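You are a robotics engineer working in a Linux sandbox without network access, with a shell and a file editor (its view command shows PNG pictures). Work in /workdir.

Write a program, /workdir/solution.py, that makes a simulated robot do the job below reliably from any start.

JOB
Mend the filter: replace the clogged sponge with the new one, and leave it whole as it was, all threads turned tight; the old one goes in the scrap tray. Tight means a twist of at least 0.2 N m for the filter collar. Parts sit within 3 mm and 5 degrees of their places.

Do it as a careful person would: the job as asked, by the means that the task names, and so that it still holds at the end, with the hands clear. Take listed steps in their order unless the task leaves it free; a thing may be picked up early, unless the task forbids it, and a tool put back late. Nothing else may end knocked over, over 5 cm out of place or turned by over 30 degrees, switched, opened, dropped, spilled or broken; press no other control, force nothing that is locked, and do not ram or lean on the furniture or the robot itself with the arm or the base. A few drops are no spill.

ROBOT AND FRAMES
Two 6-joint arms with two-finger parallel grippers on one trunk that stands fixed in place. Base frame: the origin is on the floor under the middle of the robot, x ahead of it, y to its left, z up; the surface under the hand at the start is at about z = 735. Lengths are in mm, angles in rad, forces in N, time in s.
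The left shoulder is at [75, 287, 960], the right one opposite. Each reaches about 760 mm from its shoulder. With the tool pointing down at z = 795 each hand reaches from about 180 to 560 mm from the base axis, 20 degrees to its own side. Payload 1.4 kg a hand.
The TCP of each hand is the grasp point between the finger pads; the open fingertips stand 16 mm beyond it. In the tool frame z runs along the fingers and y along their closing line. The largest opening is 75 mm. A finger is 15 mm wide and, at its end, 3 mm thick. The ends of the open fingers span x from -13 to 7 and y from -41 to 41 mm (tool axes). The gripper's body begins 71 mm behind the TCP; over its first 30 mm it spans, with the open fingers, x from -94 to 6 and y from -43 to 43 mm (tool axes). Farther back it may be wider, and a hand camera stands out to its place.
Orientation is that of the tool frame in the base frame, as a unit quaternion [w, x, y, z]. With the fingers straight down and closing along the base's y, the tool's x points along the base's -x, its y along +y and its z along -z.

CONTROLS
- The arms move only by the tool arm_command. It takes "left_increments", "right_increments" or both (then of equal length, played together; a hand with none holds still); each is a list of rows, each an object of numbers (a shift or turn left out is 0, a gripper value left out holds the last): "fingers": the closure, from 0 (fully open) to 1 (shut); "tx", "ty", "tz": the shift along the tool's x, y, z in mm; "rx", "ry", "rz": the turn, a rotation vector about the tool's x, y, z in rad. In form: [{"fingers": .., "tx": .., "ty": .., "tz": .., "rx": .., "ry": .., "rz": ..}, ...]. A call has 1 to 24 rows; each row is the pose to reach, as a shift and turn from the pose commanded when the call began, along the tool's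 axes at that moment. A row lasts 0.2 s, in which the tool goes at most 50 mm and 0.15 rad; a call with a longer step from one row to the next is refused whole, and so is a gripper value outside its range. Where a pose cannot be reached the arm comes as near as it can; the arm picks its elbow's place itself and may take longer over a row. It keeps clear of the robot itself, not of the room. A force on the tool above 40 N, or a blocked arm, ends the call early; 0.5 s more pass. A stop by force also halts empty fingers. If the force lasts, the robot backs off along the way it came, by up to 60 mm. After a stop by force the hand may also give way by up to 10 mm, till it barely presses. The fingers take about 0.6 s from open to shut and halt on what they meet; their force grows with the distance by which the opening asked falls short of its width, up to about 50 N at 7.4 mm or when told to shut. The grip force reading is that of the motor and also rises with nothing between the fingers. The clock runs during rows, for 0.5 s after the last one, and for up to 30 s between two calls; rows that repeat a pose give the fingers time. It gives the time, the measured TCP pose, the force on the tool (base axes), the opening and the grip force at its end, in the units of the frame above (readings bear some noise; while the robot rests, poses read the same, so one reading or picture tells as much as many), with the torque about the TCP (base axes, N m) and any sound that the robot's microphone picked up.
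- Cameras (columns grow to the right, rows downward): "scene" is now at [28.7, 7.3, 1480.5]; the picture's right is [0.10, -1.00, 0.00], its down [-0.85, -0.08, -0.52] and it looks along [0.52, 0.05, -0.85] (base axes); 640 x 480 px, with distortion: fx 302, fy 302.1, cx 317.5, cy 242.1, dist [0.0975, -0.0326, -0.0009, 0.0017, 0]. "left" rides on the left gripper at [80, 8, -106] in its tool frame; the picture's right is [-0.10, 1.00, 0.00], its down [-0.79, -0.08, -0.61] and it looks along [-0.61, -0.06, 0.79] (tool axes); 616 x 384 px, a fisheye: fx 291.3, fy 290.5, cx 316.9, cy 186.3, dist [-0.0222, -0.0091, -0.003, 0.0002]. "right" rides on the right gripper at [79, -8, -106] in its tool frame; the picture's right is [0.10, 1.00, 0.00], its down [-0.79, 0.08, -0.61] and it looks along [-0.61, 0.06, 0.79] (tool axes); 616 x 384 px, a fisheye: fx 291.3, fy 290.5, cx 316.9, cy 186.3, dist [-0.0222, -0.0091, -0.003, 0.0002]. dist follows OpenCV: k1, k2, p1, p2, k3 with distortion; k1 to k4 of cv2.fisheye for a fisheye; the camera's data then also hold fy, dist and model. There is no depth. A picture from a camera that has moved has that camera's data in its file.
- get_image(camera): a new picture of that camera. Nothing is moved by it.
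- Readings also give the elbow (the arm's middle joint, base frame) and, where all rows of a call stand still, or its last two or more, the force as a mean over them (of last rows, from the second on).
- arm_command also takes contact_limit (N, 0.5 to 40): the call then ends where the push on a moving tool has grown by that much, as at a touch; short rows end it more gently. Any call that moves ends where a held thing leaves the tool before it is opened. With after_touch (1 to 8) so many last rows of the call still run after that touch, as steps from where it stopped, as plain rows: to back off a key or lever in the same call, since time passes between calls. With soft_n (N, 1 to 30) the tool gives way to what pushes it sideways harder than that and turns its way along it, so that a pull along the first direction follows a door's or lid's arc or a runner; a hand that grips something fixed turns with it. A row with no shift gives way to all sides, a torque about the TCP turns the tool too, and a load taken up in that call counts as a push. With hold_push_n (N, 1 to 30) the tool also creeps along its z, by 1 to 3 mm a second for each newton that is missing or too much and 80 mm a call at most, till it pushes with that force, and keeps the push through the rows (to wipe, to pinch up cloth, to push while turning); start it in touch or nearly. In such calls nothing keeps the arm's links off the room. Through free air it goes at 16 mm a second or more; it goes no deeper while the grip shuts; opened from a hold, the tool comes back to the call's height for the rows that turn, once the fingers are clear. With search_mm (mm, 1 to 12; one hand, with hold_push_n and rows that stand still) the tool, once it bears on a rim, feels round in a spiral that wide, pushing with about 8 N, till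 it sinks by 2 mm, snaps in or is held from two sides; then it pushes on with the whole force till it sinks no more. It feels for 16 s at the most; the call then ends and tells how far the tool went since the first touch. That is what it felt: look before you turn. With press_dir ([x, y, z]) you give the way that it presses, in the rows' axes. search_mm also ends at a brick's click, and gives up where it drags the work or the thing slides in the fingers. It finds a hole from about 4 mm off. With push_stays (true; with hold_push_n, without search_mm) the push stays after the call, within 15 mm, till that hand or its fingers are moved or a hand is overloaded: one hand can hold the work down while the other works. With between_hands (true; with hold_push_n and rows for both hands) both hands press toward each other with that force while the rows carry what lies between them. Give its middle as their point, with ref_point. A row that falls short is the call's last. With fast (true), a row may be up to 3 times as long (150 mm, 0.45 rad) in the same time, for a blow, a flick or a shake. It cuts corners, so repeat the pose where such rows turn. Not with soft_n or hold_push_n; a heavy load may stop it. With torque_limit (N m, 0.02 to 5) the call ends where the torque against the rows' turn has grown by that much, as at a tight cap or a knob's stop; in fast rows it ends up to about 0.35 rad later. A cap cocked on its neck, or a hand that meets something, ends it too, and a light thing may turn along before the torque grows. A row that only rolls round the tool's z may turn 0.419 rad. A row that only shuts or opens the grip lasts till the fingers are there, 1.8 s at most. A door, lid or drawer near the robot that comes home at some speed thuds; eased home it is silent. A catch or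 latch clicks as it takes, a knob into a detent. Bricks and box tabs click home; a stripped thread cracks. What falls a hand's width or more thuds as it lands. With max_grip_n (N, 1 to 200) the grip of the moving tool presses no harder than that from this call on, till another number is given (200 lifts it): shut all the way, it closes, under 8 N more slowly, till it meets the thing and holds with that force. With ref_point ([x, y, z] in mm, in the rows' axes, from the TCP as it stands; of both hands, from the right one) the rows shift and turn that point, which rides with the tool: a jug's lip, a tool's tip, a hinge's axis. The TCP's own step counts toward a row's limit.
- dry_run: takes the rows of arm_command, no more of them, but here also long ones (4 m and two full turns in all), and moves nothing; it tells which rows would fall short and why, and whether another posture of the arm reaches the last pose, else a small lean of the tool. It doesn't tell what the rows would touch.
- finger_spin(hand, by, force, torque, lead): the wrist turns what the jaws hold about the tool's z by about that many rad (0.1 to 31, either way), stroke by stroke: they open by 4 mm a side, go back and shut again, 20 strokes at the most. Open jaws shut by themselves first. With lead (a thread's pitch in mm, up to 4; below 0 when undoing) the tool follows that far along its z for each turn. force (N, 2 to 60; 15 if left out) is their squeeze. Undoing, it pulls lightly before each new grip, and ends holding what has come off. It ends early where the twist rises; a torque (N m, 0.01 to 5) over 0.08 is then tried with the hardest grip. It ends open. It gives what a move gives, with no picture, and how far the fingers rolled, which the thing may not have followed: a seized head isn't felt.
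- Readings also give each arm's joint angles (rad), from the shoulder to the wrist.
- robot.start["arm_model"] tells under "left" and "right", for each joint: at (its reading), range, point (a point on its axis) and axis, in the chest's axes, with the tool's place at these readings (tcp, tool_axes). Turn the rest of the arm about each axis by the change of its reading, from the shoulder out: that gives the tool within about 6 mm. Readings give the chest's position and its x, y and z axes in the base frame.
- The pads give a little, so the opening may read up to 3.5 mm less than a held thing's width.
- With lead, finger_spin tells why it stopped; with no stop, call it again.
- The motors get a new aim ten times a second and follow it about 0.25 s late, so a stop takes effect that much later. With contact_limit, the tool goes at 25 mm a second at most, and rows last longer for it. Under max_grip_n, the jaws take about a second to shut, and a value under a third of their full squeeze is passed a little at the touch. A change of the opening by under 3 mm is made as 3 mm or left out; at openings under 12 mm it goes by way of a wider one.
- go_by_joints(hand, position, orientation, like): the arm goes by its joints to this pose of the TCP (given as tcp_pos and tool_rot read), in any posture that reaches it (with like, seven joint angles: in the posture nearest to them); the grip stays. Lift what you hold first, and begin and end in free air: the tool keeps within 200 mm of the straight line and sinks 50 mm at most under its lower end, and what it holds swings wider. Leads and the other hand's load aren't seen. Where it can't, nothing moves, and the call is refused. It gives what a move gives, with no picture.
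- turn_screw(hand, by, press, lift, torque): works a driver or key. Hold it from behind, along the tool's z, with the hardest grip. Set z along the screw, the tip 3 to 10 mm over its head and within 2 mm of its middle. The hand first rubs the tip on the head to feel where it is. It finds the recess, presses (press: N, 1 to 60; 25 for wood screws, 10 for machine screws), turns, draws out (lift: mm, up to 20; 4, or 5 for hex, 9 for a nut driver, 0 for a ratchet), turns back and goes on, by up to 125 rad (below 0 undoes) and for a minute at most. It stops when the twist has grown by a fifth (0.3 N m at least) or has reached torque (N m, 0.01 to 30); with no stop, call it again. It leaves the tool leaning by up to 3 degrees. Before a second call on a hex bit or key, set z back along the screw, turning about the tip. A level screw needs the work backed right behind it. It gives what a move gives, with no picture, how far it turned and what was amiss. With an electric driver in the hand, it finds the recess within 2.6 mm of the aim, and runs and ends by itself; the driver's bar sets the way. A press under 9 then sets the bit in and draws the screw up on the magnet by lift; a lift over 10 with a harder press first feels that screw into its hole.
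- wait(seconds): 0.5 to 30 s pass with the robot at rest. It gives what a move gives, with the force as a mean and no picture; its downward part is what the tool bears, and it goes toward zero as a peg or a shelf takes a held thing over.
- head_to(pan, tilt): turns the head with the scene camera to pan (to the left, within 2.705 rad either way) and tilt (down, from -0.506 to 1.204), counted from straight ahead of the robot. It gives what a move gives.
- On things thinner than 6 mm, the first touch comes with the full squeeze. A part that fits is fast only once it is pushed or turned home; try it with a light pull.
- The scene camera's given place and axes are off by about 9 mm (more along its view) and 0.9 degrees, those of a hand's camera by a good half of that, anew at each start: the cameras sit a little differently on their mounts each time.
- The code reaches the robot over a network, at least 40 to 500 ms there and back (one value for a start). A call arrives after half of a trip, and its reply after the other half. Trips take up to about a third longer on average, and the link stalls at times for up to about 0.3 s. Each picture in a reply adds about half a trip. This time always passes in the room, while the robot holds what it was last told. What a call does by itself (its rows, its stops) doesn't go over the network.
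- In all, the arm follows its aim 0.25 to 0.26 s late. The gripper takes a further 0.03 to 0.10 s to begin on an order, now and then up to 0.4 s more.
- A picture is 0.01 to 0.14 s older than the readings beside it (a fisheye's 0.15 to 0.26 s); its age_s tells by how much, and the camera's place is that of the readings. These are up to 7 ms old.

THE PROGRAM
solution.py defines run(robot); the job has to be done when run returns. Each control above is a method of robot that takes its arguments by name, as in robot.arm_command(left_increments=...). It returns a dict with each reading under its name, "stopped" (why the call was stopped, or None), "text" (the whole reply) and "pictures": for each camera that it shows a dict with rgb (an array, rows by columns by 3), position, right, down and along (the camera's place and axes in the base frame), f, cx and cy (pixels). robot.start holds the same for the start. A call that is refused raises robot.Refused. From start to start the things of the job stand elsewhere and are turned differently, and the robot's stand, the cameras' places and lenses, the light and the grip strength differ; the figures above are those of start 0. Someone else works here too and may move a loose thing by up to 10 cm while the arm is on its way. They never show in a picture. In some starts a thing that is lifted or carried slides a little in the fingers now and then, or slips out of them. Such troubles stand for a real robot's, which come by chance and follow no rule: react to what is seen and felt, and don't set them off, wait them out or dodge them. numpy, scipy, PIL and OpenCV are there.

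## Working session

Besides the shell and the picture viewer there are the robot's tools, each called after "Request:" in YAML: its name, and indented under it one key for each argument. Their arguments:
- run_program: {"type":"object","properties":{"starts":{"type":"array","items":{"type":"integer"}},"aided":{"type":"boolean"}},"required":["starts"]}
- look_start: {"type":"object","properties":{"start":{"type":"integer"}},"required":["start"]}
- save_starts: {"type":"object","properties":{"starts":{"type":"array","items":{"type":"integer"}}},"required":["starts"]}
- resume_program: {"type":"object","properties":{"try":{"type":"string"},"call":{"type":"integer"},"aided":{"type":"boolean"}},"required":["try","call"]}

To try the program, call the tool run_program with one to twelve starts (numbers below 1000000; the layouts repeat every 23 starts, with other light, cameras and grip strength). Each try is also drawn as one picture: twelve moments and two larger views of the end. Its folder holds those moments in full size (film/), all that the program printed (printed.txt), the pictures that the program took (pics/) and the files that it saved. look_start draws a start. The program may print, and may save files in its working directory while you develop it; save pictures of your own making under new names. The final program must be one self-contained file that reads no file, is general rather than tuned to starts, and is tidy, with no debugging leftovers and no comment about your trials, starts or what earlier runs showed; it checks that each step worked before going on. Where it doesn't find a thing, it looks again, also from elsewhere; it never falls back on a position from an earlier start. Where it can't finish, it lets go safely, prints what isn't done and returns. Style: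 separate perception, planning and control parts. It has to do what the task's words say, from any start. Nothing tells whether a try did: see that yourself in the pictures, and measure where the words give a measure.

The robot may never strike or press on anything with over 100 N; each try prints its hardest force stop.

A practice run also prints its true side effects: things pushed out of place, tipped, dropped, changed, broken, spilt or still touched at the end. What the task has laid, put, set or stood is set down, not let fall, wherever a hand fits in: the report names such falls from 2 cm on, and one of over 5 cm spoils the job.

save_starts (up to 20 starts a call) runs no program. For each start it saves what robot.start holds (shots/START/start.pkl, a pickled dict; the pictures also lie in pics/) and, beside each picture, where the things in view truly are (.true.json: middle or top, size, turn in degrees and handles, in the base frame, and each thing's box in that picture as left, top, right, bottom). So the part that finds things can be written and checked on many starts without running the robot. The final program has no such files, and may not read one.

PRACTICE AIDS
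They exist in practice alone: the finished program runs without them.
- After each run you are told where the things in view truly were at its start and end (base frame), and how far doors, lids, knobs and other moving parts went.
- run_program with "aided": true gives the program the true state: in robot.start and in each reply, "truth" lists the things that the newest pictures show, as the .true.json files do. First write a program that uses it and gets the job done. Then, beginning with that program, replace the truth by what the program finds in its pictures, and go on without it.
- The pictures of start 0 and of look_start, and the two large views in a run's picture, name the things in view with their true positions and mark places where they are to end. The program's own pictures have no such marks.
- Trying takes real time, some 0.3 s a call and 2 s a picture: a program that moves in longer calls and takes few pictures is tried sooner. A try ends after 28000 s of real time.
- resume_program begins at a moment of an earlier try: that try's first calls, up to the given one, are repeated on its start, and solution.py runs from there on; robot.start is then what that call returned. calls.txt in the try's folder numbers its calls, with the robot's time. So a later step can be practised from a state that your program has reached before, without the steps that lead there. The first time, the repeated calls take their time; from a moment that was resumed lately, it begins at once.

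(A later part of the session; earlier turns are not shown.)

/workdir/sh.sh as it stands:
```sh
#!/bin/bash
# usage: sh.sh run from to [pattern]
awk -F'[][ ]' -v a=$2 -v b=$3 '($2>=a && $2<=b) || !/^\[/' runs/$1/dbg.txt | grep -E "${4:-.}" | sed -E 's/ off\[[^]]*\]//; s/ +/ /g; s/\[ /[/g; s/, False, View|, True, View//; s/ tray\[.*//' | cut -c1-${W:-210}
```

```bash
cd /workdir; cat src/g_*.py
```

```text
# =============================================================================
# Control: looking, taking and setting down
# =============================================================================

WIDE_REACH = 135.0  # how far from its last place a thing is looked for at first
SOFT_SQUEEZE = 2.0  # N; any harder, and a sponge pinches the post
DRIFT = 14.0  # a thing that shows this near its last place hasn't moved: the arm's reckoning has


class Handler:
    """What both arms can do with any part, with a look before and a check after."""

    def __init__(self, link):
        self.link, self.arms = link, link.arms
        self.scene = Scene()
        self.planner = Planner(self.scene, self.arms)

    # --- getting about ---

    def fold(self):
        for arm in self.arms:
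            for goal in (np.r_[arm.q[0], REST[1:]], REST):
                arm.follow(np.linspace(arm.q, goal, int(np.abs(goal - arm.q).max() / 0.11) + 2)[1:], FULL_OPENING)

    def travel(self, arm, goal, opening=None):
        arm.follow(self.planner.route(arm, goal, max(arm.opening, opening or 0.0)), opening)
        arm.lead = np.clip(arm.lead, -DEAD_BAND, DEAD_BAND)

    def travel_to(self, arm, tool, opening=None):
        q = self.planner.rate(arm, tool, arm.opening)[1]
        if arm.pose_at(q).gap(tool)[0] > 15:
            raise Trouble(f"the {arm.name} hand can't reach its pose")
        self.travel(arm, np.clip(q, *(arm.kinematics.limits + (0.04, -0.04)).T), opening)

    def rest(self, arm):
        if np.abs(arm.q - REST).max() > 0.1:
            self.travel(arm, REST, None if arm.load else FULL_OPENING)

    def make_way(self, arm):
        self.rest(self.planner.other(arm))

    # --- looking ---

    def survey(self):
        """Find the board and all on it."""
        scene, board = self.scene, None
        pan, tilt = self.link.readings["head pan, tilt"]
        for turned in (0.0, 0.5, -0.5):
            if turned:
                self.link.call("head_to", pan=pan + turned, tilt=tilt)
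            view = View(self.link.picture("scene"))
            board = find_board(view)
            if board:
                break
        if board is None:
            raise Trouble("the work board isn't in sight")
        scene.place_board(board)
        for thing in (scene.filter, scene.new_sponge):
            self.spot(view, thing)
        tray = find_tray(view, scene, scene.floor_points(10.0))[0]
        if tray:
            scene.place_tray(tray)

    def spot(self, view, thing):
        """Note where a thing shows in a picture from afar, if it does."""
        body = find_anywhere(view, self.scene, thing)
        if body:
            sight = body.middle - view.pose.p
            height = BOARD_Z + (body.height / 2 if body.pose.standing else body.radius)
            place = body.pose.shifted(sight * (height - body.middle[2]) / sight[2])
            thing.pose = Pose(level(place.p) + UP * BOARD_Z) if body.pose.standing else place
        return body is not None

    def occluders(self, arm, thing):
        load = [Body(arm.load.shape, arm.load_pose)] if arm.load else []
        return self.scene.solids(thing, self.scene.tray) + load

    def sight(self, arm, thing, reach=10.0, touched=False, view=None):
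        """Measure a thing's pose with a hand's camera. Returns the picture, or None if it doesn't show there."""
        view = view or arm.view()
        others, shifts = self.occluders(arm, thing), plane_grid(reach, reach, 3.0 if reach < 40 else 5.0)
        shifts = shifts[self.scene.over_board(thing.middle + shifts, 50.0)]
        body = find_body(view, thing.shape, [thing.pose], shifts, others, 12.0 if reach > 12 else 5.0)
        if body is None and reach > 40:
            body = find_body(view, thing.shape, thing.resting_poses(thing.pose.apply(UP * thing.height / 2)), shifts, others)
        if body is None or abs(body.middle[2] - thing.middle[2]) > 45:
            return None
        if not body.pose.standing:
            thing.pose = body.pose
            return view
        first = not arm.sightings
        seen = arm.calibrate(body.pose, 0.008 if thing is self.scene.filter else 0.03, 1.5)
        pose = Pose(seen.apply(UP * body.seen_height) - UP * body.seen_height)
        error = level(thing.pose.p - pose.p)
        if not touched and thing.pose.standing and norm(error) < (2.8 * DRIFT if first else DRIFT):
            arm.shift, pose = arm.shift + error, pose.shifted(error)
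        thing.pose = pose
        view.pose, view.gripper.pose = arm.tool * arm.mount, arm.tool
        return view

    def resight(self, arm, thing, reach=10.0, touched=False):
        """Measure a thing's pose anew from nearby, looking further afield if it has gone."""
        view = arm.view()
        for width in (reach, WIDE_REACH):
            if self.sight(arm, thing, width, touched, view):
                return view
        raise Trouble(f"the {thing.name} isn't where it was")

    def look_at(self, arm, target, thing=None):
        self.make_way(arm)
        self.travel(arm, cheapest(self.planner.viewpoints(arm, target, thing), "there is no place to look from"),
                    None if arm.load else FULL_OPENING)

    def nearest_arm(self, target, thing=None):
        """The free arm that has the best view of a point."""
        return cheapest([(cost, arm) for arm in self.arms if not arm.load
                         for cost, _ in self.planner.viewpoints(arm, target, thing)], "there is no place to look from")

    def inspect(self, arm, thing):
        """Go and measure a thing, searching for it if it isn't near its last place."""
        for _ in range(2):
            if thing.pose is not None:
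                self.look_at(arm, thing.middle, thing)
                view = self.sight(arm, thing, WIDE_REACH)
                if view:
                    return view
            self.search(thing)
        raise Trouble(f"the {thing.name} can't be made out")

    def outlooks(self):
        """Pictures of the board: by the head's camera, then by the hands' from several places."""
        for arm in self.arms:
            self.rest(arm)
        yield View(self.link.picture("scene"))
        for x, y in ((-130, -150), (-130, 150), (-230, 0), (0, -230), (0, 230), (-250, -250), (-250, 250)):
            target = self.scene.board.apply((x, y, 20))
            try:
                arm = self.nearest_arm(target)
            except Trouble:
                continue
            self.look_at(arm, target)
            yield arm.view()

    def search(self, thing):
        thing.pose = None
        if not any(self.spot(view, thing) for view in self.outlooks()):
            raise Trouble(f"the {thing.name} is nowhere in sight")

    def inspect_tray(self, arm):
        scene = self.scene
        if arm and scene.tray:
            self.look_at(arm, scene.tray.pose.p, scene.tray)
            if self.sight_tray(arm.view(), WIDE_REACH):
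                return
        scene.tray = None
        for view in self.outlooks():
            tray = find_tray(view, scene, scene.floor_points(10.0))[0]
            if tray:
                return scene.place_tray(tray)
        raise Trouble("the scrap tray is nowhere in sight")

    def sight_tray(self, view, reach):
        scene = self.scene
        tray = find_tray(view, scene, plane_grid(reach, reach, 10.0) + level(scene.tray.pose.p) + UP * BOARD_Z)[0]
        if tray:
            scene.place_tray(tray)
        return tray is not None

    # --- taking ---

    def reach_for(self, arm, part, frame, grip, opening):
        """Bring the open fingers round a part, following it if it has moved. Returns the part's frame."""
        host = self.scene.host_of(part)
        rise = (part.height if frame.standing else part.radius) + TIP_REACH + 18 - ((frame * grip).p - frame.p)[2]
        for _ in range(3):
            was = frame
            self.travel_to(arm, (frame * grip).shifted(UP * rise), opening)
            self.resight(arm, host, 24.0)
            frame = frame.laid_on(self.facing(part, frame))
            if frame.gap(was)[1] > 0.5 or frame.gap(was)[0] > 45:
                raise Trouble(f"the {part.name} was moved")
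            if frame.gap(was)[0] < 15:
                break
        arm.move((frame * grip).shifted(UP * 14), 12.0)
        for _ in range(2):
            arm.settle(frame * grip, 1.5)
            if not self.sight(arm, host, 6.0, touched=True):
                break
            frame = frame.laid_on(self.facing(part, frame))
            if arm.tool.gap(frame * grip)[0] < 2.5:
                break
        return frame

    def facing(self, part, frame):
        """A part's pose, taken from the end that a frame starts at."""
        pose = self.scene.pose_of(part)
        if part.reversible and np.dot(pose.axis, frame.axis) < 0:
            return Pose.along(pose.apply(UP * part.height), -pose.axis)
        return pose

    def clasp(self, arm, part, width=None):
        if part.soft:
            arm.set_fingers(part.grip_width, SOFT_SQUEEZE)
            return
        arm.set_fingers(0.0)
        if abs(arm.opening - (width or part.grip_width)) > 9:
            raise Trouble(f"the fingers missed the {part.name}")

    def hold(self, arm, part, frame):
        """Note that a hand now carries a part, which it took at frame."""
        in_tool = arm.tool.inverse() * frame
        axis = unit(in_tool.axis * (1, 0, 1))
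        centred = Pose(in_tool.p * (1, 0, 1), np.column_stack([np.cross((0, 1, 0), axis), (0, 1, 0), axis]))
        self.scene.filter.remove(part)
        self.scene.carried.add(part)
        arm.load, arm.grip = part, centred.inverse()

    def let_go(self, arm, opening=FULL_OPENING):
        arm.set_fingers(opening)
        self.unload(arm)

    def unload(self, arm):
        if arm.load:
            arm.load.pose = arm.load_pose
            self.scene.carried.discard(arm.load)
            arm.load = arm.grip = None

    def still_holds(self, arm, view=None):
        part = arm.load
        if not part.soft:
            return arm.opening > part.grip_width - 12
        view = view or arm.view()
        probes = view.project(arm.tool.apply([plane_grid(10, 10, 5.0) + UP * depth for depth in (0, TIP_REACH)]))
        return view.sample(view.share(part.shape[0][3]), probes).mean(axis=1).max() > 0.3

    def check_load(self, arm, view=None, doubt=3.5):
        """Make sure that a hand still has its part, and note how far that has slid in the fingers."""
        part, was, view = arm.load, arm.load_pose, view or arm.view()
        if not self.still_holds(arm, view):
            raise Trouble(f"the {part.name} slipped out of the fingers")
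        body = find_held(view, part, was, arm.opening)
        if body and (norm(body.pose.p - was.p) > doubt or angle_between(body.pose.axis, was.axis) > 0.1):
            self.hold(arm, part, body.pose)

    def clear_post(self, arm):
        """Lift the carried part till it is well over the post."""
        for _ in range(3):
            short = self.scene.filter.pose.p[2] + POST_TOP + 14 - arm.load_pose.p[2]
            if short > 0:
                arm.move(arm.tool.shifted(UP * (short + 13)), 7.0)
            self.check_load(arm)
            if arm.load_pose.p[2] > self.scene.filter.pose.p[2] + POST_TOP + 12:
                return
        raise Trouble(f"the {arm.load.name} doesn't come off the post")

    def take(self, arm, part, grip, frame=None):
        """Pick a part up, from the board or off the post."""
        scene = self.scene
        on_post = part in scene.filter.levels
        rise, ignore = self.planner.pick_arguments(part)
        frame = frame or cheapest(self.planner.stations(arm, scene.pose_of(part), grip, rise, ignore),
                                  f"the {part.name} is out of reach")
        self.make_way(arm)
        frame = self.reach_for(arm, part, frame, grip, min(FULL_OPENING, part.grip_width + 30))
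        self.clasp(arm, part)
        self.hold(arm, part, frame)
        if on_post:
            return self.clear_post(arm)
        arm.move(arm.tool.shifted(UP * rise), 7.0)
        self.check_load(arm)

    def rearrange(self, part):
        """Stand up a part that lies, or move one to where it is easier to take."""
        arm, grip, frame, landing = self.planner.rearrangement(part)
        self.inspect(arm, self.scene.host_of(part))
        self.take(arm, part, grip, frame.laid_on(self.facing(part, frame)))
        self.set_down(arm, landing)
        self.resight(arm, part, 40.0, touched=True)

    def fetch(self, part, tilts):
        """Have a hand hold a part so that it can deliver it. Returns that arm and the frame to deliver it in."""
        scene = self.scene
        for _ in range(7):
            arm = self.carrier(part)
            if arm:
                cost, frame = min(self.planner.deliveries(arm, part, arm.grip), key=lambda option: option[0], default=(np.inf, None))
                if np.isfinite(cost):
                    return arm, frame
                self.park(arm)
            if scene.pose_of(part) is None:
                self.search(part)
            host, plan = scene.host_of(part), self.planner.transfer(part, tilts)
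            arm = plan[0] if plan else self.nearest_arm(host.middle, host)
            self.inspect(arm, host)
            plan = self.planner.transfer(part, tilts)
            if plan is None:
                self.rearrange(part)
                continue
            if plan[0] is not arm:
                self.inspect(plan[0], host)
            self.take(plan[0], part, plan[1])
        raise Trouble(f"the {part.name} couldn't be picked up")

    def carrier(self, part):
        return next((arm for arm in self.arms if arm.load is part), None)

    # --- setting down ---

    def set_down(self, arm, frame, rise=35.0):
        """Leave the carried part at a frame on the board or in the tray, and draw the hand away."""
        part = arm.load
        self.travel_to(arm, (frame * arm.grip).shifted(UP * rise))
        self.check_load(arm)
        arm.move((frame * arm.grip).shifted(UP * 14), 10.0)
        arm.move((frame * arm.grip).shifted(-UP * 5), 3.0)
        arm.relax()
        self.let_go(arm, min(FULL_OPENING, part.grip_width + 30))
        if frame.axis[2] > 0.5:
            part.pose = Pose(level(part.pose.p) + UP * min(frame.p[2], BOARD_Z + TRAY_FLOOR))
        top = max(part.pose.apply(UP * part.height)[2], BOARD_Z + 2 * part.radius)
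        arm.move(arm.tool.shifted(UP * (top + TIP_REACH + 20 - arm.tool.p[2])), 12.0)

    def park(self, arm):
        """Stand the carried part on a free place of the board."""
        part = arm.load
        self.make_way(arm)
        self.set_down(arm, cheapest(self.planner.parking(arm, part, arm.grip) or self.planner.landings(arm, part, arm.grip, True),
                                    f"there is no room for the {part.name}"))
        self.resight(arm, part, 24.0, touched=True)
```

```bash
cd /workdir; cat src/h_*.py
```

```text
# =============================================================================
# Control: the job
# =============================================================================

ATTEMPTS = 5
HOLD_PUSH = 17.0  # N with which the foot is held down
TURN_PUSH = 18.0  # N with which the collar is pressed, so that the foot doesn't turn along
TIGHT = 0.33  # N m, as read with the wrist's own friction
STROKE_OPENING = 60.0
THREAD_TOP = 99.0  # the collar's height where its thread begins
THREAD_TURN = 3 * 2 * np.pi  # rad from the collar's seat to the top of its thread


class Job(Handler):
    """The steps of the job. Each starts from the state that things are in, so it can be tried again."""

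    def __init__(self, link):
        super().__init__(link)
        self.home = None  # where the filter is kept while it is worked on
        self.failed_holds = []

    def run(self):
        steps = (("find the filter", self.find_filter),
                 ("take the lift tube off", self.remove_tube),
                 ("unscrew the collar", self.remove_collar),
                 ("put the clogged sponge in the scrap tray", self.scrap_old_sponge),
                 ("put the new sponge on", self.fit_new_sponge),
                 ("screw the collar on tight", self.fit_collar),
                 ("push the lift tube home", self.fit_tube))
        for number, (_, step) in enumerate(steps):
            trouble = self.attempt(step)
            if trouble:
                print(f"Gave up because {trouble}. Not done: " + "; ".join(name for name, _ in steps[number:]) + ".")
                break
        self.attempt(self.free_hands)
        self.attempt(self.withdraw)

    def attempt(self, step):
        """Try a step till it works. Returns the last trouble if it never does."""
        trouble = None
        for _ in range(ATTEMPTS):
            try:
                if trouble:
                    self.recover()
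                return step()
            except Trouble as error:
                trouble = error
        return trouble

    def recover(self):
        """Get the hands out of whatever they were doing, and find what they have dropped."""
        scene = self.scene
        for arm in sorted(self.arms, key=lambda arm: -arm.tool.p[2]):
            if np.abs(arm.q - REST).max() < 0.1:
                continue
            if arm.load and not self.still_holds(arm):
                part = arm.load
                self.unload(arm)
                part.pose = None
            pinching = not arm.load and 5 < arm.opening < 60
            arm.relax()
            if pinching:
                arm.set_fingers(min(FULL_OPENING, arm.opening + 20))
            clear = scene.filter.pose.p[2] + scene.filter.height + 15 if scene.filter.pose else 0.0
            lowest = arm.load_pose.p[2] if arm.load else arm.tool.p[2] - TIP_REACH
            if lowest < clear:
                raised = arm.solve(arm.tool.shifted(UP * min(clear - lowest, 100.0)))[0]
                arm.move(arm.pose_at(raised + np.maximum(0.55 - raised[2], 0) * np.eye(6)[2]), 10.0)
        for part in scene.parts:
            if part.pose is None and part not in scene.filter.levels and part not in scene.carried:
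                self.retrieve(part)

    def retrieve(self, part):
        """Find a part that has been dropped: it may have fallen back on the post."""
        scene = self.scene
        arm = self.nearest_arm(scene.filter.middle, scene.filter)
        height = find_level(self.inspect(arm, scene.filter), scene, part, part.seat - 2, POST_TOP + 2)
        if height is None:
            self.search(part)
        else:
            scene.filter.add(part, height)

    def free_hands(self):
        for arm in self.arms:
            if arm.load:
                self.park(arm)

    def withdraw(self):
        for arm in self.arms if self.scene.board else ():
            self.rest(arm)

    def ready_filter(self):
        """Bring the filter nearer if it stands too far off to be worked on."""
        foot = self.scene.filter
        if self.planner.overreach(foot.pose.p) <= 0:
            return
        self.free_hands()
        self.inspect(self.planner.removal()[0], foot)
        arm, grip, frame, way = self.planner.removal()
        height, width = foot.handle
        self.make_way(arm)
        self.reach_for(arm, foot, frame, grip, width + 30)
        self.clasp(arm, foot, width)
        down = arm.tool
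        for offset, pace in ((UP * 16, 5.0), (UP * 16 + way, 7.0), (way - UP * 2, 3.0)):
            arm.move(down.shifted(offset), pace)
        arm.relax()
        arm.set_fingers(width + 30)
        foot.pose = foot.pose.shifted(level(arm.tool.p - down.p))
        arm.move(arm.tool.shifted(UP * (foot.height - height + TIP_REACH + 22)), 12.0)
        self.resight(arm, foot, 24.0, touched=True)

    # --- taking the filter apart ---

    def find_filter(self):
        self.fold()
        self.survey()
        if self.scene.filter.pose is None:
            self.search(self.scene.filter)

    def remove_tube(self):
        tube = self.scene.tube
        if tube in self.scene.filter.levels:
            self.pull_tube()
        if self.carrier(tube):
            self.park(self.carrier(tube))

    def pull_tube(self):
        """One hand presses the foot down while the other tugs harder and harder."""
        scene, planner, tube = self.scene, self.planner, self.scene.tube
        nearest = self.nearest_arm(scene.filter.middle, scene.filter)
        self.inspect(nearest, scene.filter)
        self.ready_filter()
        self.inspect(planner.other(nearest), scene.filter)
        holder, hold, frame, grip = planner.tug(self.failed_holds)
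        puller = planner.other(holder)
        self.failed_holds.append((holder, hold))
        self.make_way(holder)
        pressing = self.press_foot(holder, hold)
        frame = self.reach_for(puller, tube, frame.laid_on(scene.pose_of(tube)), grip, 45.0)
        self.clasp(puller, tube)
        gripping, start = puller.q, puller.tool.p[2]
        self.link.sounds = ""
        for peak in (24, 30, 36, 42, 48):
            pulls = np.minimum([14, 25, 36, 48, 48, 48, 36, 25, 14], peak)
            pushes = np.maximum(0.8 * np.r_[pulls[1:], 14], HOLD_PUSH)
            self.link.play({puller: [gripping + puller.straining(UP * pull, gripping) for pull in pulls],
                            holder: [pressing + holder.straining(-UP * push, pressing) for push in pushes]})
            if "pop" in self.link.sounds or puller.tool.p[2] - start > 20:
                break
        else:
            raise Trouble("the lift tube doesn't come off")
        puller.relax()
        self.hold(puller, tube, puller.tool * puller.pose_at(gripping).inverse() * frame)
        holder.play([pressing] * 2)
        holder.move(holder.tool.shifted(UP * 35 + 0.6 * level(holder.tool.p - scene.filter.pose.p)), 12.0)
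        self.clear_post(puller)

    def press_foot(self, arm, hold):
        """Press the foot's disc down with the shut fingertips. Returns the joint angles at the touch."""
        foot = self.scene.filter
        away = unit(level(hold.apply((0, 0, TIP_REACH))))

        def over(out, up):
            return hold.shifted(foot.pose.p + away * out + UP * up)

        for widest, up, reach in ((60, 100, 30.0), (20, 50, 20.0)):
            was = foot.pose
            out = cheapest([(self.planner.rate(arm, over(out, up), 0.0)[0] - out / 40, out) for out in range(0, widest + 1, 10)],
                           "the foot is out of reach")
            self.travel_to(arm, over(out, up), 0.0)
            self.resight(arm, foot, reach)
            if foot.pose.gap(was)[0] > 20:
                raise Trouble("the filter was moved")
        arm.settle(over(2, 20), 1.5)
        self.sight(arm, foot)
        arm.move(over(0, -2), 4.0)
        touch = arm.q
        arm.play([touch + arm.straining(-UP * push, touch) for push in HOLD_PUSH * np.array([0.3, 0.6, 0.9, 1, 1])])
        tip = foot.pose.local(arm.tool.apply((0, 0, TIP_REACH)))
        if abs(tip[2] - FOOT[0][2]) > 6.5 or abs(norm(tip[:2]) - HOLD_RADIUS) > 10:
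            raise Trouble("the fingertips missed the foot")
        return touch

    def collar_frame(self, yaw):
        return Pose.upright(self.scene.pose_of(self.scene.collar).p, yaw)

    def sweep(self, arm, grip, start, end, pace, place=None):
        """Joint angles that swing the hand about the collar's axis, which glides to a place meanwhile."""
        here = (arm.tool * grip.inverse()).p
        shares = np.linspace(0, 1, int(abs(end - start) / pace) + 2)
        way = 0 * here if place is None else place - here
        return arm.trace(Pose.upright(here + share * way, start + share * (end - start)) * grip for share in shares)

    def grip_collar(self, arm, grip, yaw):
        """Grip the collar low on its rim, yet clear of the sponge."""
        collar = self.scene.collar
        lower = np.clip(self.scene.filter.levels[collar] - collar.seat - 2.5, 0, 2.5)
        for _ in range(3):
            arm.settle(self.collar_frame(yaw).raised(-lower) * grip, 1.8, 4.0)
            self.clasp(arm, collar)
            if arm.opening < 46:
                return
            arm.set_fingers(STROKE_OPENING)
            lower -= 1.5

    def stroke(self, arm, grip, start, end, push, limit=np.inf):
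        """Turn the gripped collar, pressing so that the foot keeps its hold on the board.

        With a limit (N m), the twist is read on the way, and the stroke ends once it has twice been over it.
        Returns whether that happened.
        """
        here = (arm.tool * grip.inverse()).p
        back = level(self.home - here)
        path = self.sweep(arm, grip, start, end, 0.11, here + back * min(1.0, 8 / (norm(back) + 1e-9)))
        rows, over = (len(path) if np.isinf(limit) else 8), 0
        for first in range(0, len(path) - 2, rows):
            arm.bear(path[first:first + rows + 1], -UP * push)
            over += arm.torque[2] > limit
            if over == 2:
                break
        arm.relax()
        return over == 2

    def swing_back(self, arm, grip, start, end):
        """Let the collar go and swing round it for the next stroke. Returns the collar's height."""
        scene = self.scene
        arm.set_fingers(STROKE_OPENING)
        self.unload(arm)
        here = (arm.tool * grip.inverse()).p
        scene.filter.pose = Pose(level(here) + UP * scene.filter.pose.p[2])
        arm.move(arm.tool.shifted(UP * 14))
        arm.follow(self.sweep(arm, grip, start, end, 0.125)[1:])
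        return self.measure(arm, scene.collar)

    def come_to_collar(self, clockwise):
        """Bring a hand over the collar. Returns the arm, its grip and the yaws at which strokes start and end."""
        scene = self.scene
        self.ready_filter()
        arm = self.planner.strokes(self.arms)[0]
        self.inspect(arm, scene.filter)
        _, grip, low, high = self.planner.strokes([arm])
        start, end = (high, low) if clockwise else (low, high)
        self.travel_to(arm, (self.collar_frame(start) * grip).shifted(UP * 45), STROKE_OPENING)
        self.resight(arm, scene.filter, 24.0)
        arm.move((self.collar_frame(start) * grip).shifted(UP * 14), 12.0)
        self.measure(arm, scene.collar)
        self.home = scene.filter.pose.p
        return arm, grip, start, end

    def remove_collar(self):
        collar = self.scene.collar
        if collar in self.scene.filter.levels:
            self.unscrew_collar()
        if self.carrier(collar):
            self.park(self.carrier(collar))

    def unscrew_collar(self):
        scene, collar = self.scene, self.scene.collar
        arm, grip, start, end = self.come_to_collar(clockwise=False)
        height, turned = scene.filter.levels[collar], 0.0
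        for _ in range(14):
            self.grip_collar(arm, grip, start)
            self.stroke(arm, grip, start, end, TURN_PUSH if height < collar.seat + 1.2 else 6.0)
            turned += end - start
            if turned > 1.07 * THREAD_TURN and height > collar.seat + 6 and not self.lifts_foot(arm, collar, grip):
                self.hold(arm, collar, arm.tool * grip.inverse())
                return self.clear_post(arm)
            height = self.swing_back(arm, grip, end, start)
        raise Trouble("the collar doesn't come loose")

    def lifts_foot(self, arm, part, grip):
        """Lift a gripped part a little, and see whether the foot comes along. If so, set it down again."""
        foot, down = self.scene.filter, arm.tool
        foot.pose = Pose(level((down * grip.inverse()).p) + UP * foot.pose.p[2])
        arm.move(down.shifted(UP * 13), 4.0)
        rest, held = foot.without(part), Body(part.shape, arm.tool * grip.inverse())
        body = find_body(arm.view(), rest.shape, [rest.pose, rest.pose.raised(10)], plane_grid(6, 6, 3.0), [held], 5.0)
        if body and body.pose.p[2] - foot.pose.p[2] < 0.5 * (arm.tool.p[2] - down.p[2]):
            return False
        arm.move(down, 3.0)
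        return True

    def scrap_old_sponge(self):
        scene, sponge = self.scene, self.scene.old_sponge
        if not scene.in_tray(sponge):
            if not self.carrier(sponge):
                self.ready_filter()
                self.inspect_tray(self.nearest_arm(scene.tray.pose.p, scene.tray) if scene.tray else None)
            arm, frame = self.fetch(sponge, SPONGE_TILTS)
            self.set_down(arm, frame, 45.0)
            self.resight(arm, sponge, 24.0, touched=True)
        arm = self.nearest_arm(sponge.middle, scene.tray)
        if not self.sight_tray(self.inspect(arm, sponge), 30.0):
            self.inspect_tray(arm)
        if not scene.in_tray(sponge):
            raise Trouble("the clogged sponge isn't in the scrap tray")

    # --- putting it together ---

    def thread_on(self, arm, frame, rim, goal):
        """Lower the carried part over the post, past the height of a rim that it may catch on, towards a goal."""
        foot = self.scene.filter

        def at(height, aside=0.0):
            return frame.laid_on(foot.pose.raised(height)).shifted(aside) * arm.grip

        self.make_way(arm)
        for _ in range(3):
            was = foot.pose
            self.travel_to(arm, at(POST_TOP + 30))
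            self.check_load(arm, self.resight(arm, foot, 24.0))
            if foot.pose.gap(was)[0] < 15:
                break
        for _ in range(3):
            arm.settle(at(POST_TOP + 5), 0.8)
            self.check_load(arm, self.resight(arm, foot, 6.0, touched=True), 0.0)
            if norm(level(arm.load_pose.p - foot.pose.p)) < 1.0:
                break
        for radius in (0.0, 2.5, 4.0):
            if radius:
                turns = np.linspace(0, 1, 19)
                arm.follow(arm.trace(at(rim - 7, radius * np.sin(np.pi * share) ** 0.5 * heading(14 * share)) for share in turns))
            else:
                arm.move(at(max(rim - 10, goal)), 2.5)
            self.check_load(arm, None, 0.0)
            if self.load_height(arm) < rim - 3.5:
                break
        else:
            if arm.load is not self.scene.tube:
                raise Trouble(f"the {arm.load.name} catches on the post")
        if goal < rim - 10:
            arm.move(at(goal), 4.0)
            self.check_load(arm, None, 0.0)

    def load_height(self, arm):
        return float(self.scene.filter.pose.local(arm.load_pose.p)[2])

    def measure(self, arm, part):
        """Look at the filter and note a part's height on it."""
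        scene = self.scene
        view = self.resight(arm, scene.filter, 15.0, touched=True)
        height = find_level(view, scene, part, part.seat - 3, POST_TOP + 4)
        if height is None:
            raise Trouble(f"the {part.name} doesn't show on the post")
        scene.filter.add(part, height)
        return height

    def fit_new_sponge(self):
        scene, sponge = self.scene, self.scene.new_sponge
        if scene.filter.levels.get(sponge, np.inf) > sponge.seat + 5:
            self.ready_filter()
            arm, frame = self.fetch(sponge, SPONGE_TILTS)
            self.thread_on(arm, frame, NECK_TOP, sponge.seat - 5)
            height = self.load_height(arm)
            arm.relax()
            self.let_go(arm)
            scene.filter.add(sponge, max(height, sponge.seat))
            arm.move(arm.tool.shifted(UP * 75), 12.0)
            if self.measure(arm, sponge) > sponge.seat + 5:
                raise Trouble("the new sponge doesn't go down the post")
        scene.filter.add(sponge, sponge.seat)

    def fit_collar(self):
        scene, collar = self.scene, self.scene.collar
        if collar in scene.filter.levels:
            arm, grip, start, end = self.come_to_collar(clockwise=True)
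        else:
            self.ready_filter()
            arm, frame = self.fetch(collar, COLLAR_TILTS)
            end, start = cheapest(self.planner.sweeps(arm, arm.grip), "no hand can turn the collar")
            self.thread_on(arm, frame, NECK_TOP, THREAD_TOP - 4)
            self.home, grip = scene.filter.pose.p, arm.grip
            scene.filter.add(collar, THREAD_TOP)
            self.stroke(arm, grip, start, end, 5.0, 9.0)
            self.swing_back(arm, grip, end, start)
            grip = grip_at(collar.grip_height, np.arcsin(grip.axis[0]))
        self.screw_down(arm, grip, start, end)
        arm.move(arm.tool.shifted(UP * 30), 12.0)

    def screw_down(self, arm, grip, start, end):
        """Turn the collar down till it is on its seat and resists with more than the twist that is asked."""
        collar, seated = self.scene.collar, 0
        for _ in range(12):
            self.grip_collar(arm, grip, start)
            resists = self.stroke(arm, grip, start, end, TURN_PUSH + 3 * seated, TIGHT)
            height = self.swing_back(arm, grip, end, start)
            if resists and height < collar.seat + 3.5:
                return self.scene.filter.add(collar, collar.seat)
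            seated = min(seated + (height < collar.seat + 1.5), 3)
        raise Trouble("the collar doesn't come tight")

    def fit_tube(self):
        scene, tube = self.scene, self.scene.tube
        self.ready_filter()
        arm, frame = self.fetch(tube, TUBE_TILTS)
        self.thread_on(arm, frame, POST_TOP, POST_TOP - 10)
        home = arm.trace([arm.tool.shifted(UP * (tube.seat + 3 - self.load_height(arm)))])
        self.link.sounds = ""
        for push in (8, 14, 20, 26, 32):
            arm.bear(home * 3, -UP * push)
            if "click" in self.link.sounds:
                break
        arm.relax()
        self.check_load(arm, None, 0.0)
        fast = self.lifts_foot(arm, tube, arm.grip)
        if not fast:
            raise Trouble("the lift tube doesn't hold")
        arm.relax()
        self.let_go(arm, 50.0)
        scene.filter.add(tube, tube.seat)
        arm.move(arm.tool.shifted(UP * 55), 12.0)
        if self.measure(arm, tube) > tube.seat + 4:
            raise Trouble("the lift tube isn't home")


def run(robot):
    Job(Link(robot)).run()
```

```bash
cd /workdir; cat harness.py; cat x1.py; cat lg.py; cat dev.py; cat mont.py
```

```text
# ---- dev harness ----
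import pickle,sys,time,traceback,os,types,base64,zlib,copy
np.set_printoptions(precision=1,suppress=True,linewidth=220)
_m=types.ModuleType('sol'); sys.modules['sol']=_m
for _k,_v in list(globals().items()):
    if isinstance(_v,type) and _v.__module__==Pose.__module__ and _v is not Pose: _v.__module__='sol'; setattr(_m,_k,_v)
Pose.__module__='sol'; _m.Pose=Pose
DBG=open(os.environ.get('DBGFILE','dbg.txt'),'w'); LOG=[]; DEPTH=[0]; JOB=[None]; SAVE=[True]; VIS=[]; RESUME=[None]; SNAPS={}; LAST={}
def now(): return JOB[0].link.readings['time'] if JOB[0] else 0
def say(*a): print(f'[{len(LOG)-1} {now():.0f}s]'+' '*DEPTH[0],*a,file=DBG,flush=True)
_call=Link.call
def call(self,control,**k):
    o=_call(self,control,**k)
    for c,p in o.get('pictures',{}).items():
        if SAVE[0] and control=='get_image':
            cv2.imwrite(f'im_{len(LOG):03d}.jpg',np.asarray(p['rgb'])[...,::-1],[cv2.IMWRITE_JPEG_QUALITY,95,cv2.IMWRITE_JPEG_SAMPLING_FACTOR,cv2.IMWRITE_JPEG_SAMPLING_FACTOR_444])
            LAST['pic']=len(LOG)
    LOG.append((control,k,{**o,'pictures':{c:{a:b for a,b in p.items() if a!='rgb'} for c,p in o.get('pictures',{}).items()}}))
    extra=[l for l in o['text'].split('\n') if l and not l.startswith(('left_','right_','time','chest','head pan','taken','left joints','right joints','stops so'))]
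    if extra: say('TEXT',extra)
    return o
Link.call=call
def tr(names=('filter foot','lift tube','filter collar','clogged sponge','new sponge')):
    return ' '.join(f"{t['name'].split()[t['name'][0] in 'fls']}{[int(x) for x in t['centre']]}y{t['yaw']:.0f}t{t['tilt']}".replace(' ','') for t in JOB[0].link.readings.get('truth',[]) if t['name'] in names)
TN={'filter':'filter foot','lift tube':'lift tube','collar':'filter collar','clogged sponge':'clogged sponge','new sponge':'new sponge'}
def fmt(x):
    if isinstance(x,Pose): return f'{x.p}/{np.degrees(x.axis[:2])}'
    if isinstance(x,(Arm,Part,Filter)): return x.name
    if isinstance(x,Body): return f'Body({fmt(x.pose)} m{x.match:.2f} q{x.quality:.2f})'
    if isinstance(x,float): return f'{x:.2f}'
    if isinstance(x,(tuple,)): return '('+', '.join(map(fmt,x))+')'
    if isinstance(x,(View,Box,Scene,list)) or callable(x): return type(x).__name__
    return str(x)
def state(a):
    r=a.link.readings
    return f"{a.name[0]} {a.tool.p} F{np.array(r[a.name+'_wrist_force'])} T{(100*a.torque).round().astype(int)} w{a.opening} g{r[a.name+'_grasp_force']}"
def traced(cls,name,before=True,after=None):
    if not hasattr(cls,name): return
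    f=getattr(cls,name)
    def g(self,*a,**k):
        head=name+'('+', '.join(map(fmt,a))+')'
        if before: say(head); DEPTH[0]+=1
        try: out=f(self,*a,**k)
        except Trouble as e:
            if not getattr(e,'said',0): say('TROUBLE in',name,':',e); e.said=1
            raise
        finally:
            if before: DEPTH[0]-=1
        if after: say('=',name if before else head,after(self,out,*a,**k))
        return out
    g.__name__=name
    setattr(cls,name,g)
def recorded(name,after=None):
    f=globals()[name]
    def g(view,*a,**k):
        if SAVE[0]: args=pickle.dumps((a,k))
        LAST['fit']=None; out=f(view,*a,**k)
        if SAVE[0]: VIS.append(dict(i=LAST['pic'],name=name,pose=view.pose,tool=view.gripper and view.gripper.pose,args=args,out=pickle.dumps(out),last=pickle.dumps(LAST['fit']),truth=JOB[0].link.readings.get('truth')))
        if after: after(out,view,*a,**k)
        return out
    globals()[name]=g
_fit=Body.fit
def fit(self,*a,**k):
    _fit(self,*a,**k); LAST['fit']=self; return self
Body.fit=fit
recorded('find_body',lambda b,*a,**k:LAST.update(body=b or LAST['fit']))
def _lv(h,view,scene,part,*a):
    b=LAST['fit']; say('level',part.name,fmt(h),b and f'm{b.match:.2f} q{b.quality:.2f} {scene.filter.pose.local(b.pose.p)}',tr((TN[part.name],'filter foot')))
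recorded('find_level',_lv)
recorded('find_tray',lambda o,*a:say('tray',fmt(o[0]),'%.2f'%o[1],tr(('scrap tray',))))
def _hd(b,view,part,pose,opening):
    f=JOB[0].scene.filter.pose; T={t['name']:np.array(t['centre']) for t in JOB[0].link.readings.get('truth',[]) if 'centre' in t}
    rel=f'rel{pose.apply(UP*part.height/2)-f.p} true{T[TN[part.name]]-T["filter foot"]+(0,0,61)}' if TN[part.name] in T and 'filter foot' in T else ''
    say('held',part.name,'w',opening,b and f'q{b.quality:.2f} {fmt(pose.inverse()*b.pose)}',rel,tr((TN[part.name],)))
recorded('find_held',_hd)
def after_sight(self,out,arm,thing,*a,**k):
    return f"{'ok' if out else 'MISSED'} {fmt(LAST['body'])} -> {thing.pose.p} sh{arm.shift[:2]} {tr((TN[thing.name],))}"
for n in 'find_filter remove_tube remove_collar scrap_old_sponge fit_new_sponge fit_collar fit_tube check_work withdraw recover retrieve search inspect inspect_tray rearrange take park pull_tube screw_down free_hands'.split(): traced(Job,n)
traced(Job,'sight',False,after_sight)
traced(Job,'spot',False,lambda s,o,v,t:f'{o} {fmt(LAST.get("body"))} -> {fmt(t.pose)}')
for n in 'press_foot set_down thread_on lifts_foot'.split(): traced(Job,n,True,lambda s,o,a,*r,**k:f'{fmt(o) if isinstance(o,(float,bool)) else ""} {state(a)} {tr()}')
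traced(Job,'load_height',False,lambda s,o,a:'%.1f '%o+state(a)+' '+tr(('filter foot',TN[a.load.name])))
traced(Job,'clasp',False,lambda s,o,a,*r,**k:state(a))
traced(Arm,'bear',False,lambda s,o,*r,**k:state(s)+' '+tr(('filter foot','filter collar','lift tube')))
traced(Arm,'settle',False,lambda s,o,p,*r,**k:'err %s %.3f'%(s.tool.p-p.p,s.tool.gap(p)[1]))
for n in ('tug','strokes','transfer','rearrangement','removal'): traced(Planner,n,False,lambda s,o,*r,**k:fmt(o))
_play=Link.play
def play(self,plans,*a,**k):
    _play(self,plans,*a,**k)
    if len(plans)>1: say('two',*[state(arm) for arm in plans],tr(('filter foot','lift tube')))
Link.play=play
_attempt=Job.attempt
def attempt(self,step):
    if RESUME[0]:
        if step.__name__!=RESUME[0]: return None
        RESUME[0]=None
    if SAVE[0]:
        link=self.link; keep=link.robot,link.readings,[a.finger_shots for a in self.arms]
        link.robot=None; link.readings={k:v for k,v in link.readings.items() if k!='pictures'}
        for a in self.arms: a.finger_shots=[None]*3
        SNAPS[step.__name__]=(len(LOG)-1,pickle.dumps(self)); link.robot,link.readings=keep[:2]
        for a,f in zip(self.arms,keep[2]): a.finger_shots=f
    return _attempt(self,step)
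Job.attempt=attempt
SNAP=None
def run(robot):
    LOG.append(('start',{},robot.start))
    try:
        if SNAP:
            RESUME[0],n,blob=SNAP; JOB[0]=pickle.loads(zlib.decompress(base64.b64decode(blob))); JOB[0].link.robot=robot; LOG.extend([LOG[0]]*n)
        else: JOB[0]=Job(Link(robot))
        JOB[0].run()
        if 'truth' in robot.start: JOB[0].link.picture('scene'); say('END',tr())
    except BaseException:
        say(traceback.format_exc()); raise
    finally:
        if SAVE[0]: pickle.dump(LOG,open('log.pkl','wb')); pickle.dump(VIS,open('vis.pkl','wb')); pickle.dump(SNAPS,open('snaps.pkl','wb'))
ATTEMPTS=3
import sys,pickle,numpy as np
np.set_printoptions(precision=1,suppress=True,linewidth=220)
d,a,b,h=sys.argv[1],int(sys.argv[2]),int(sys.argv[3]),sys.argv[4]; names=sys.argv[5:]
L=pickle.load(open(f'runs/{d}/log.pkl','rb'))
for i in range(a,min(b+1,len(L))):
    n,k,o=L[i]
    t=' '.join(f"{t['name']}{[round(x) for x in t['centre']]}y{t['yaw']:.0f}t{t['tilt']}" for t in o.get('truth',[]) if any(m in t['name'] for m in names) and 'centre' in t)
    kk={x:(len(v) if isinstance(v,list) and x.endswith('ments') else v) for x,v in k.items()}
    rows=k.get(h+'_increments'); f=rows[-1].get('fingers') if rows else None
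    if 'time' in o: print(i,n[:3],kk,'f',f,f"t{o['time']:.1f}",np.array(o[h+'_tcp_pos']),'w',o[h+'_grip_width'],'g',o[h+'_grasp_force'],'F',np.array(o[h+'_wrist_force']),'T',(100*np.array(o[h+'_ft_torque'])).round(),o['stopped'] or '',t)
    else: print(i,n,kk,t)
import glob,pickle,json,sys
import numpy as np
from PIL import Image, ImageDraw
from mont import mont
np.set_printoptions(precision=2,suppress=True,linewidth=200)
for f in sorted(glob.glob('/workdir/src/[a-y]_*.py')): exec(compile(open(f).read(),f,'exec'))
def draw(view,bodies,s=3,box=None,extra=(),gam=0.75,rot=False,size=None):
    px=[view.project(b.pose.apply(b.outline(view,[o for o in bodies if o is not b])[0])) for b in bodies]+[np.atleast_2d(e) for e in extra]
    A=np.vstack(px) if px else np.zeros((0,2))
    if box is None:
        if len(A)==0: box=(0,0,view.width,view.height)
        else:
            c=(A.min(0)+A.max(0))/2; h=(A.max(0)-A.min(0)).max()/2+12; box=tuple(int(v) for v in np.r_[c-h,c+h])
    if size: s=size/(box[2]-box[0])
    im=Image.fromarray((255*(view.rgb/255)**gam).astype('uint8')).crop(box); im=im.resize((int(im.width*s),int(im.height*s)),Image.BICUBIC)
    d=ImageDraw.Draw(im)
    for P,c in zip(px,['red','yellow','cyan','magenta']*5):
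        for u,v in (P-box[:2]+0.5)*s: d.rectangle([u-.5,v-.5,u+.5,v+.5],fill=c)
    return np.array(im.rotate(180) if rot else im)
def loadlog(d): return pickle.load(open(d+'/log.pkl','rb'))
def pics(log,cam=None):
    last={}
    for i,(n,k,o) in enumerate(log):
        last.update(o)
        for c,p in o.get('pictures',{}).items():
            if cam is None or c in cam: yield i,c,p,dict(last)
def truth(o): return {t['name']:t for t in o.get('truth',[])}
def shot(s):
    d=pickle.load(open(f'shots/{s}/start.pkl','rb')); T={}
    for c in ['scene','left','right']:
        for t in json.load(open(f'shots/{s}/pics/000_{c}.true.json'))['things']: T[t['name']]=t
    return d,T
def toolpose(o,h):
    q=o[h+'_tool_rot']; return Pose(o[h+'_tcp_pos'],Rotation.from_quat([*q[1:],q[0]]).as_matrix())
def nominal(h):
    s=1 if h=='left' else -1
    R=np.array([[-0.0976*s,0.9952,0],[-0.7873,-0.0772*s,-0.6117],[-0.6088,-0.0597*s,0.7911]]).T
    return Pose([79.5,8*s,-105.9],Rotation.from_matrix(R).as_matrix())
def campose(p): return Pose(p['position'],Rotation.from_matrix(np.column_stack([p['right'],p['down'],p['along']])).as_matrix())
import sys
from PIL import Image, ImageDraw
def mont(files,out='tmp/m.png',cols=3,scale=1.0,crop=None,rot=False):
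    ims=[]
    for f in files:
        im=Image.open(f).convert('RGB') if isinstance(f,str) else Image.fromarray(f)
        if crop: im=im.crop(crop)
        if rot: im=im.rotate(180)
        im=im.resize((int(im.width*scale),int(im.height*scale)),Image.LANCZOS)
        if isinstance(f,str): ImageDraw.Draw(im).text((3,3),f.split('/')[-1],fill=(255,255,0))
        ims.append(im)
    w=max(i.width for i in ims);h=max(i.height for i in ims)
    W=Image.new('RGB',(w*min(cols,len(ims)),h*((len(ims)+cols-1)//cols)))
    for i,im in enumerate(ims): W.paste(im,(w*(i%cols),h*(i//cols)))
    W.save(out)
if __name__=='__main__':
    mont(sys.argv[3:],cols=int(sys.argv[1]),scale=float(sys.argv[2]))
```

```bash
cd /workdir; ls runs | tail -12; grep -n "fit_tube()" runs/021_start60/dbg.txt | head; W=250 ./sh.sh 021_start60 290 345 | sed -n '/fit_tube/,$p' | head -70
```

```text
019_start6
020_start0
021_start46
021_start47
021_start48
021_start51
021_start52
021_start53
021_start57
021_start60
021_start64
021_start66
203:[289 640s] fit_tube()
246:[336 724s] fit_tube()
274:[363 770s] fit_tube()
[334 721s] TROUBLE in fit_tube : the lift tube doesn't hold
[334 721s] recover()
[336 724s] fit_tube()
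[336 724s] thread_on(right, [414.8 -87.8 852.6]/[0. 0.], 122, 112)
[338 726s] = sight(right, filter, 24.00) ok Body([413.7 -89. 744.9]/[-0.3 -0.1] m0.86 q0.82) -> [414.8 -87.8 744.7] sh[-26.6 13.4] foot[445,-93,805]y169t0
[338 726s] held lift tube w 19.8 q0.57 [1.5 -0. -1.3]/[-1.9 1.2] rel[4. 4. 199.1] true[-1. 0. 197.] tube[444,-93,941]y-79t11
[341 734s] = settle([406.9 -92.5 940.4]/[16.2 9.7], 0.80) err [1. -0.1 2.1] 0.006
[342 734s] = sight(right, filter, 6.00) ok Body([416. -88.6 744.7]/[-0.2 -0.2] m0.88 q0.82) -> [415.1 -89.2 744.6] sh[-26.6 13.4] foot[445,-93,805]y169t0
[342 734s] held lift tube w 19.8 q0.65 [1. -0.2 -1.1]/[-1.6 1.6] rel[0.2 0.9 172.1] true[-5. -3. 171.] tube[440,-96,915]y-79t10
[345 741s] = settle([408.1 -93.5 941.6]/[14.9 8.9], 0.80) err [0.8 1.1 1.4] 0.004
```

```bash
cd /workdir; W=250 ./sh.sh 021_start66 205 260 | sed -n '/fit_collar/,$p' | head -60
```

```text
[210 412s] fit_collar()
[210 412s] = transfer(collar, (0.25, 0.12, 0.36)) None
[210 412s] inspect(left, collar)
[213 422s] = sight(left, collar, 135.00) ok Body([255.7 -94.9 742.4]/[-0.6 -0.6] m0.93 q0.84) -> [256.2 -96.2 742.9] sh[-20.5 20.1] collar[261,-107,752]y15t0
[213 422s] = transfer(collar, (0.25, 0.12, 0.36)) (left, [-3.5 0. 19. ]/[14.2 0. ])
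[213 422s] take(left, collar, [-3.5 0. 19. ]/[14.2 0. ])
[215 425s] = sight(left, collar, 24.00) ok Body([253. -95.6 746.6]/[-2.6 -2.2] m0.94 q0.74) -> [256.2 -96.2 746. ] sh[-17.3 21.1] collar[261,-107,752]y15t0
[219 434s] = settle([254.7 -93. 765. ]/[6.3 -12.7], 1.50) err [-0.6 -0. 0.4] 0.004
[220 434s] = sight(left, collar, 6.00) ok Body([257.6 -94.6 746.4]/[0.1 -1. ] m0.93 q0.67) -> [258.2 -95.9 745.8] sh[-17.3 21.1] collar[261,-107,752]y15t0
[221 436s] = settle([256.6 -92.7 764.8]/[6.3 -12.7], 1.50) err [-0.8 0.2 -1.2] 0.006
[222 436s] = sight(left, collar, 6.00) ok Body([259.2 -98.1 743.8]/[-2.2 0.9] m0.93 q0.70) -> [258.6 -97.4 743.9] sh[-17.3 21.1] collar[261,-107,752]y15t0
[223 438s] = clasp(left, collar) l [255.6 -92.1 763.8] F[-1.4 1.9 0.6] T[-2 -8 0] w43.2 g56.9
[225 441s] held collar w 43.2 q0.86 [1.2 -0.1 0.5]/[-0.7 -0.1] rel[-141. -115.7 53. ] true[-148. -116. 53.] collar[259,-107,797]y10t1
[225 441s] thread_on(left, [398.2 20.3 834.7]/[0. 0.], 106, 95.00)
[227 446s] = sight(left, filter, 24.00) ok Body([408.1 26.2 743. ]/[-0.4 -0.2] m0.89 q0.84) -> [398.2 20.3 743.2] sh[-25.2 15.3] foot[407,9,805]y-51t0
[227 446s] held collar w 43.2 q0.60 [1.7 -0.1 -2.9]/[6.4 -0.6] rel[-11.3 -2.8 159.6] true[-11. -4. 160.] collar[396,5,904]y120t2
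[229 451s] = settle([391.1 12.8 892. ]/[13.8 14.4], 0.80) err [0.4 0.3 0. ] 0.001
[230 451s] = sight(left, filter, 6.00) ok Body([397.2 18.9 743.4]/[-0.1 -0.1] m0.88 q0.83) -> [396.6 18.8 743.5] sh[-25.2 15.3] foot[407,9,805]y-51t0
[230 451s] held collar w 43.2 q0.62 [1.2 -0.3 -1. ]/[-0.1 0.4] rel[1.7 1.9 134.1] true[0. 0. 138.] collar[407,9,882]y121t7
[233 458s] = settle([388.7 10.5 893.4]/[13.7 14.4], 0.80) err [1. -0.6 1.2] 0.005
[234 458s] = sight(left, filter, 6.00) ok Body([396.8 18.9 743.5]/[-0.1 -0.2] m0.90 q0.84) -> [396.4 18.7 743.6] sh[-25.2 15.3] foot[407,9,805]y-51t0
[234 458s] held collar w 43.2 q0.62 [0.4 -0.3 -0.3]/[-0.3 0.8] rel[1. -0.5 135.3] true[-1. -4. 140.] collar[406,5,884]y121t7
[235 461s] = settle([388.3 10.2 893.8]/[13.5 14.1], 0.80) err [0.5 0.1 -0.5] 0.005
[236 461s] = sight(left, filter, 6.00) ok Body([396.3 19.1 743.6]/[-0.1 -0.3] m0.88 q0.84) -> [396. 18.7 743.6] sh[-25.2 15.3] foot[407,9,805]y-51t0
[236 461s] held collar w 43.2 q0.62 [0.1 -0.3 -0. ]/[-0. 0.7] rel[0.8 0. 133.8] true[-2. -3. 139.] collar[405,6,883]y122t7
[238 465s] held collar w 43.2 q0.61 [-0.4 -0.2 0.1]/[-0.1 0.3] rel[1.9 -0.8 110. ] true[-1. -4. 115.] collar[406,5,859]y121t7
[238 465s] = load_height(left) 102.9 l [389.7 9.4 869.7] F[4.1 -4.6 6.1] T[4 5 3] w43.2 g57.1 foot[407,9,805]y-51t0 collar[406,5,859]y121t7
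[240 470s] held collar w 43.2 q0.61 [-0.3 -0.2 0.2]/[0.1 0.9] rel[2. -2. 110.6] true[-1. -5. 115.] collar[406,4,859]y121t7
[240 470s] = load_height(left) 103.7 l [390.1 8.5 870.2] F[2.1 -2.5 1.3] T[4 -4 4] w43.2 g56.7 foot[407,9,805]y-51t0 collar[406,4,859]y121t7
[242 475s] held collar w 43.2 q0.61 [-0.4 -0.3 0.3]/[0.2 0.9] rel[1.9 -2.2 110.9] true[-1. -5. 115.] collar[406,4,859]y121t8
[242 475s] = load_height(left) 104.0 l [390. 8.6 870.1] F[0.3 0. 1.2] T[-2 0 -4] w43.2 g57.2 foot[407,9,805]y-51t0 collar[406,4,859]y121t8
[242 475s] TROUBLE in thread_on : the collar catches on the post
[242 475s] recover()
[244 478s] fit_collar()
[244 478s] thread_on(left, [396. 18.7 833.6]/[0. 0.], 106, 95.00)
[246 480s] = sight(left, filter, 24.00) ok Body([397. 20.4 744. ]/[0. -0.1] m0.85 q0.84) -> [396. 18.7 744. ] sh[-26.3 13.7] foot[407,8,805]y-51t0
[246 480s] held collar w 43.2 q0.61 [0.7 -0.4 -0.2]/[0.5 0.8] rel[2.8 -2.8 157.8] true[0. -5. 162.] collar[407,3,906]y121t8
[249 487s] = settle([388.5 11. 893.6]/[13.7 14.2], 0.80) err [1.4 -1.6 0.2] 0.006
[250 487s] = sight(left, filter, 6.00) ok Body([395.2 16.6 743.7]/[-0. -0.1] m0.87 q0.84) -> [395.1 16.7 743.7] sh[-26.3 13.7] foot[407,8,805]y-51t0
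[250 487s] held collar w 43.2 q0.62 [1. -0.3 -0.6]/[-0.3 0.6] rel[2.2 0.6 134.7] true[0. -2. 139.] collar[407,6,883]y121t7
[252 492s] = settle([387. 8.3 893.9]/[13.5 14. ], 0.80) err [0.1 0.5 0. ] 0.003
[253 492s] = sight(left, filter, 6.00) ok Body([394.7 16.8 743.5]/[-0. -0.1] m0.88 q0.84) -> [394.5 16.7 743.6] sh[-26.3 13.7] foot[407,8,805]y-51t0
[253 492s] held collar w 43.2 q0.63 [0.1 -0.3 -0.1]/[-0.1 0.7] rel[0.5 0.5 134.4] true[-2. -3. 139.] collar[405,5,883]y121t7
[255 496s] held collar w 43.2 q0.61 [-0.8 -0.2 0.4]/[0.3 0.2] rel[1.5 -0.5 109.4] true[-1. -3. 115.] collar[406,5,859]y121t7
[255 496s] = load_height(left) 102.7 l [387.8 7.8 869.1] F[1. -1. 3.5] T[2 0 1] w43.2 g57.3 foot[407,8,805]y-51t0 collar[406,5,859]y121t7
[257 502s] held collar w 43.2 q0.61 [0.2 -0.2 -0.2]/[-0.3 0.9] rel[2.6 -2.2 111.6] true[-1. -5. 116.] collar[406,3,860]y121t8
[257 502s] = load_height(left) 104.2 l [389.2 6.6 870.7] F[0.2 -0.5 0.2] T[2 -2 2] w43.2 g57.3 foot[407,8,805]y-51t0 collar[406,3,860]y121t8
[259 507s] held collar w 43.2 q0.62 [-0.3 -0.2 0.3]/[0.3 0.2] rel[1.1 -1.8 110.6] true[-2. -4. 115.] collar[405,4,859]y121t7
[259 507s] = load_height(left) 103.7 l [387.9 6.9 870. ] F[-0.3 0.3 1.5] T[1 -6 -4] w43.2 g56.9 foot[407,8,805]y-51t0 collar[405,4,859]y121t7
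[259 507s] TROUBLE in thread_on : the collar catches on the post
[259 507s] free_hands()
[259 507s] park(left)
[259 507s] set_down(left, [286.1 -97.7 744. ]/[0. 0.])
```

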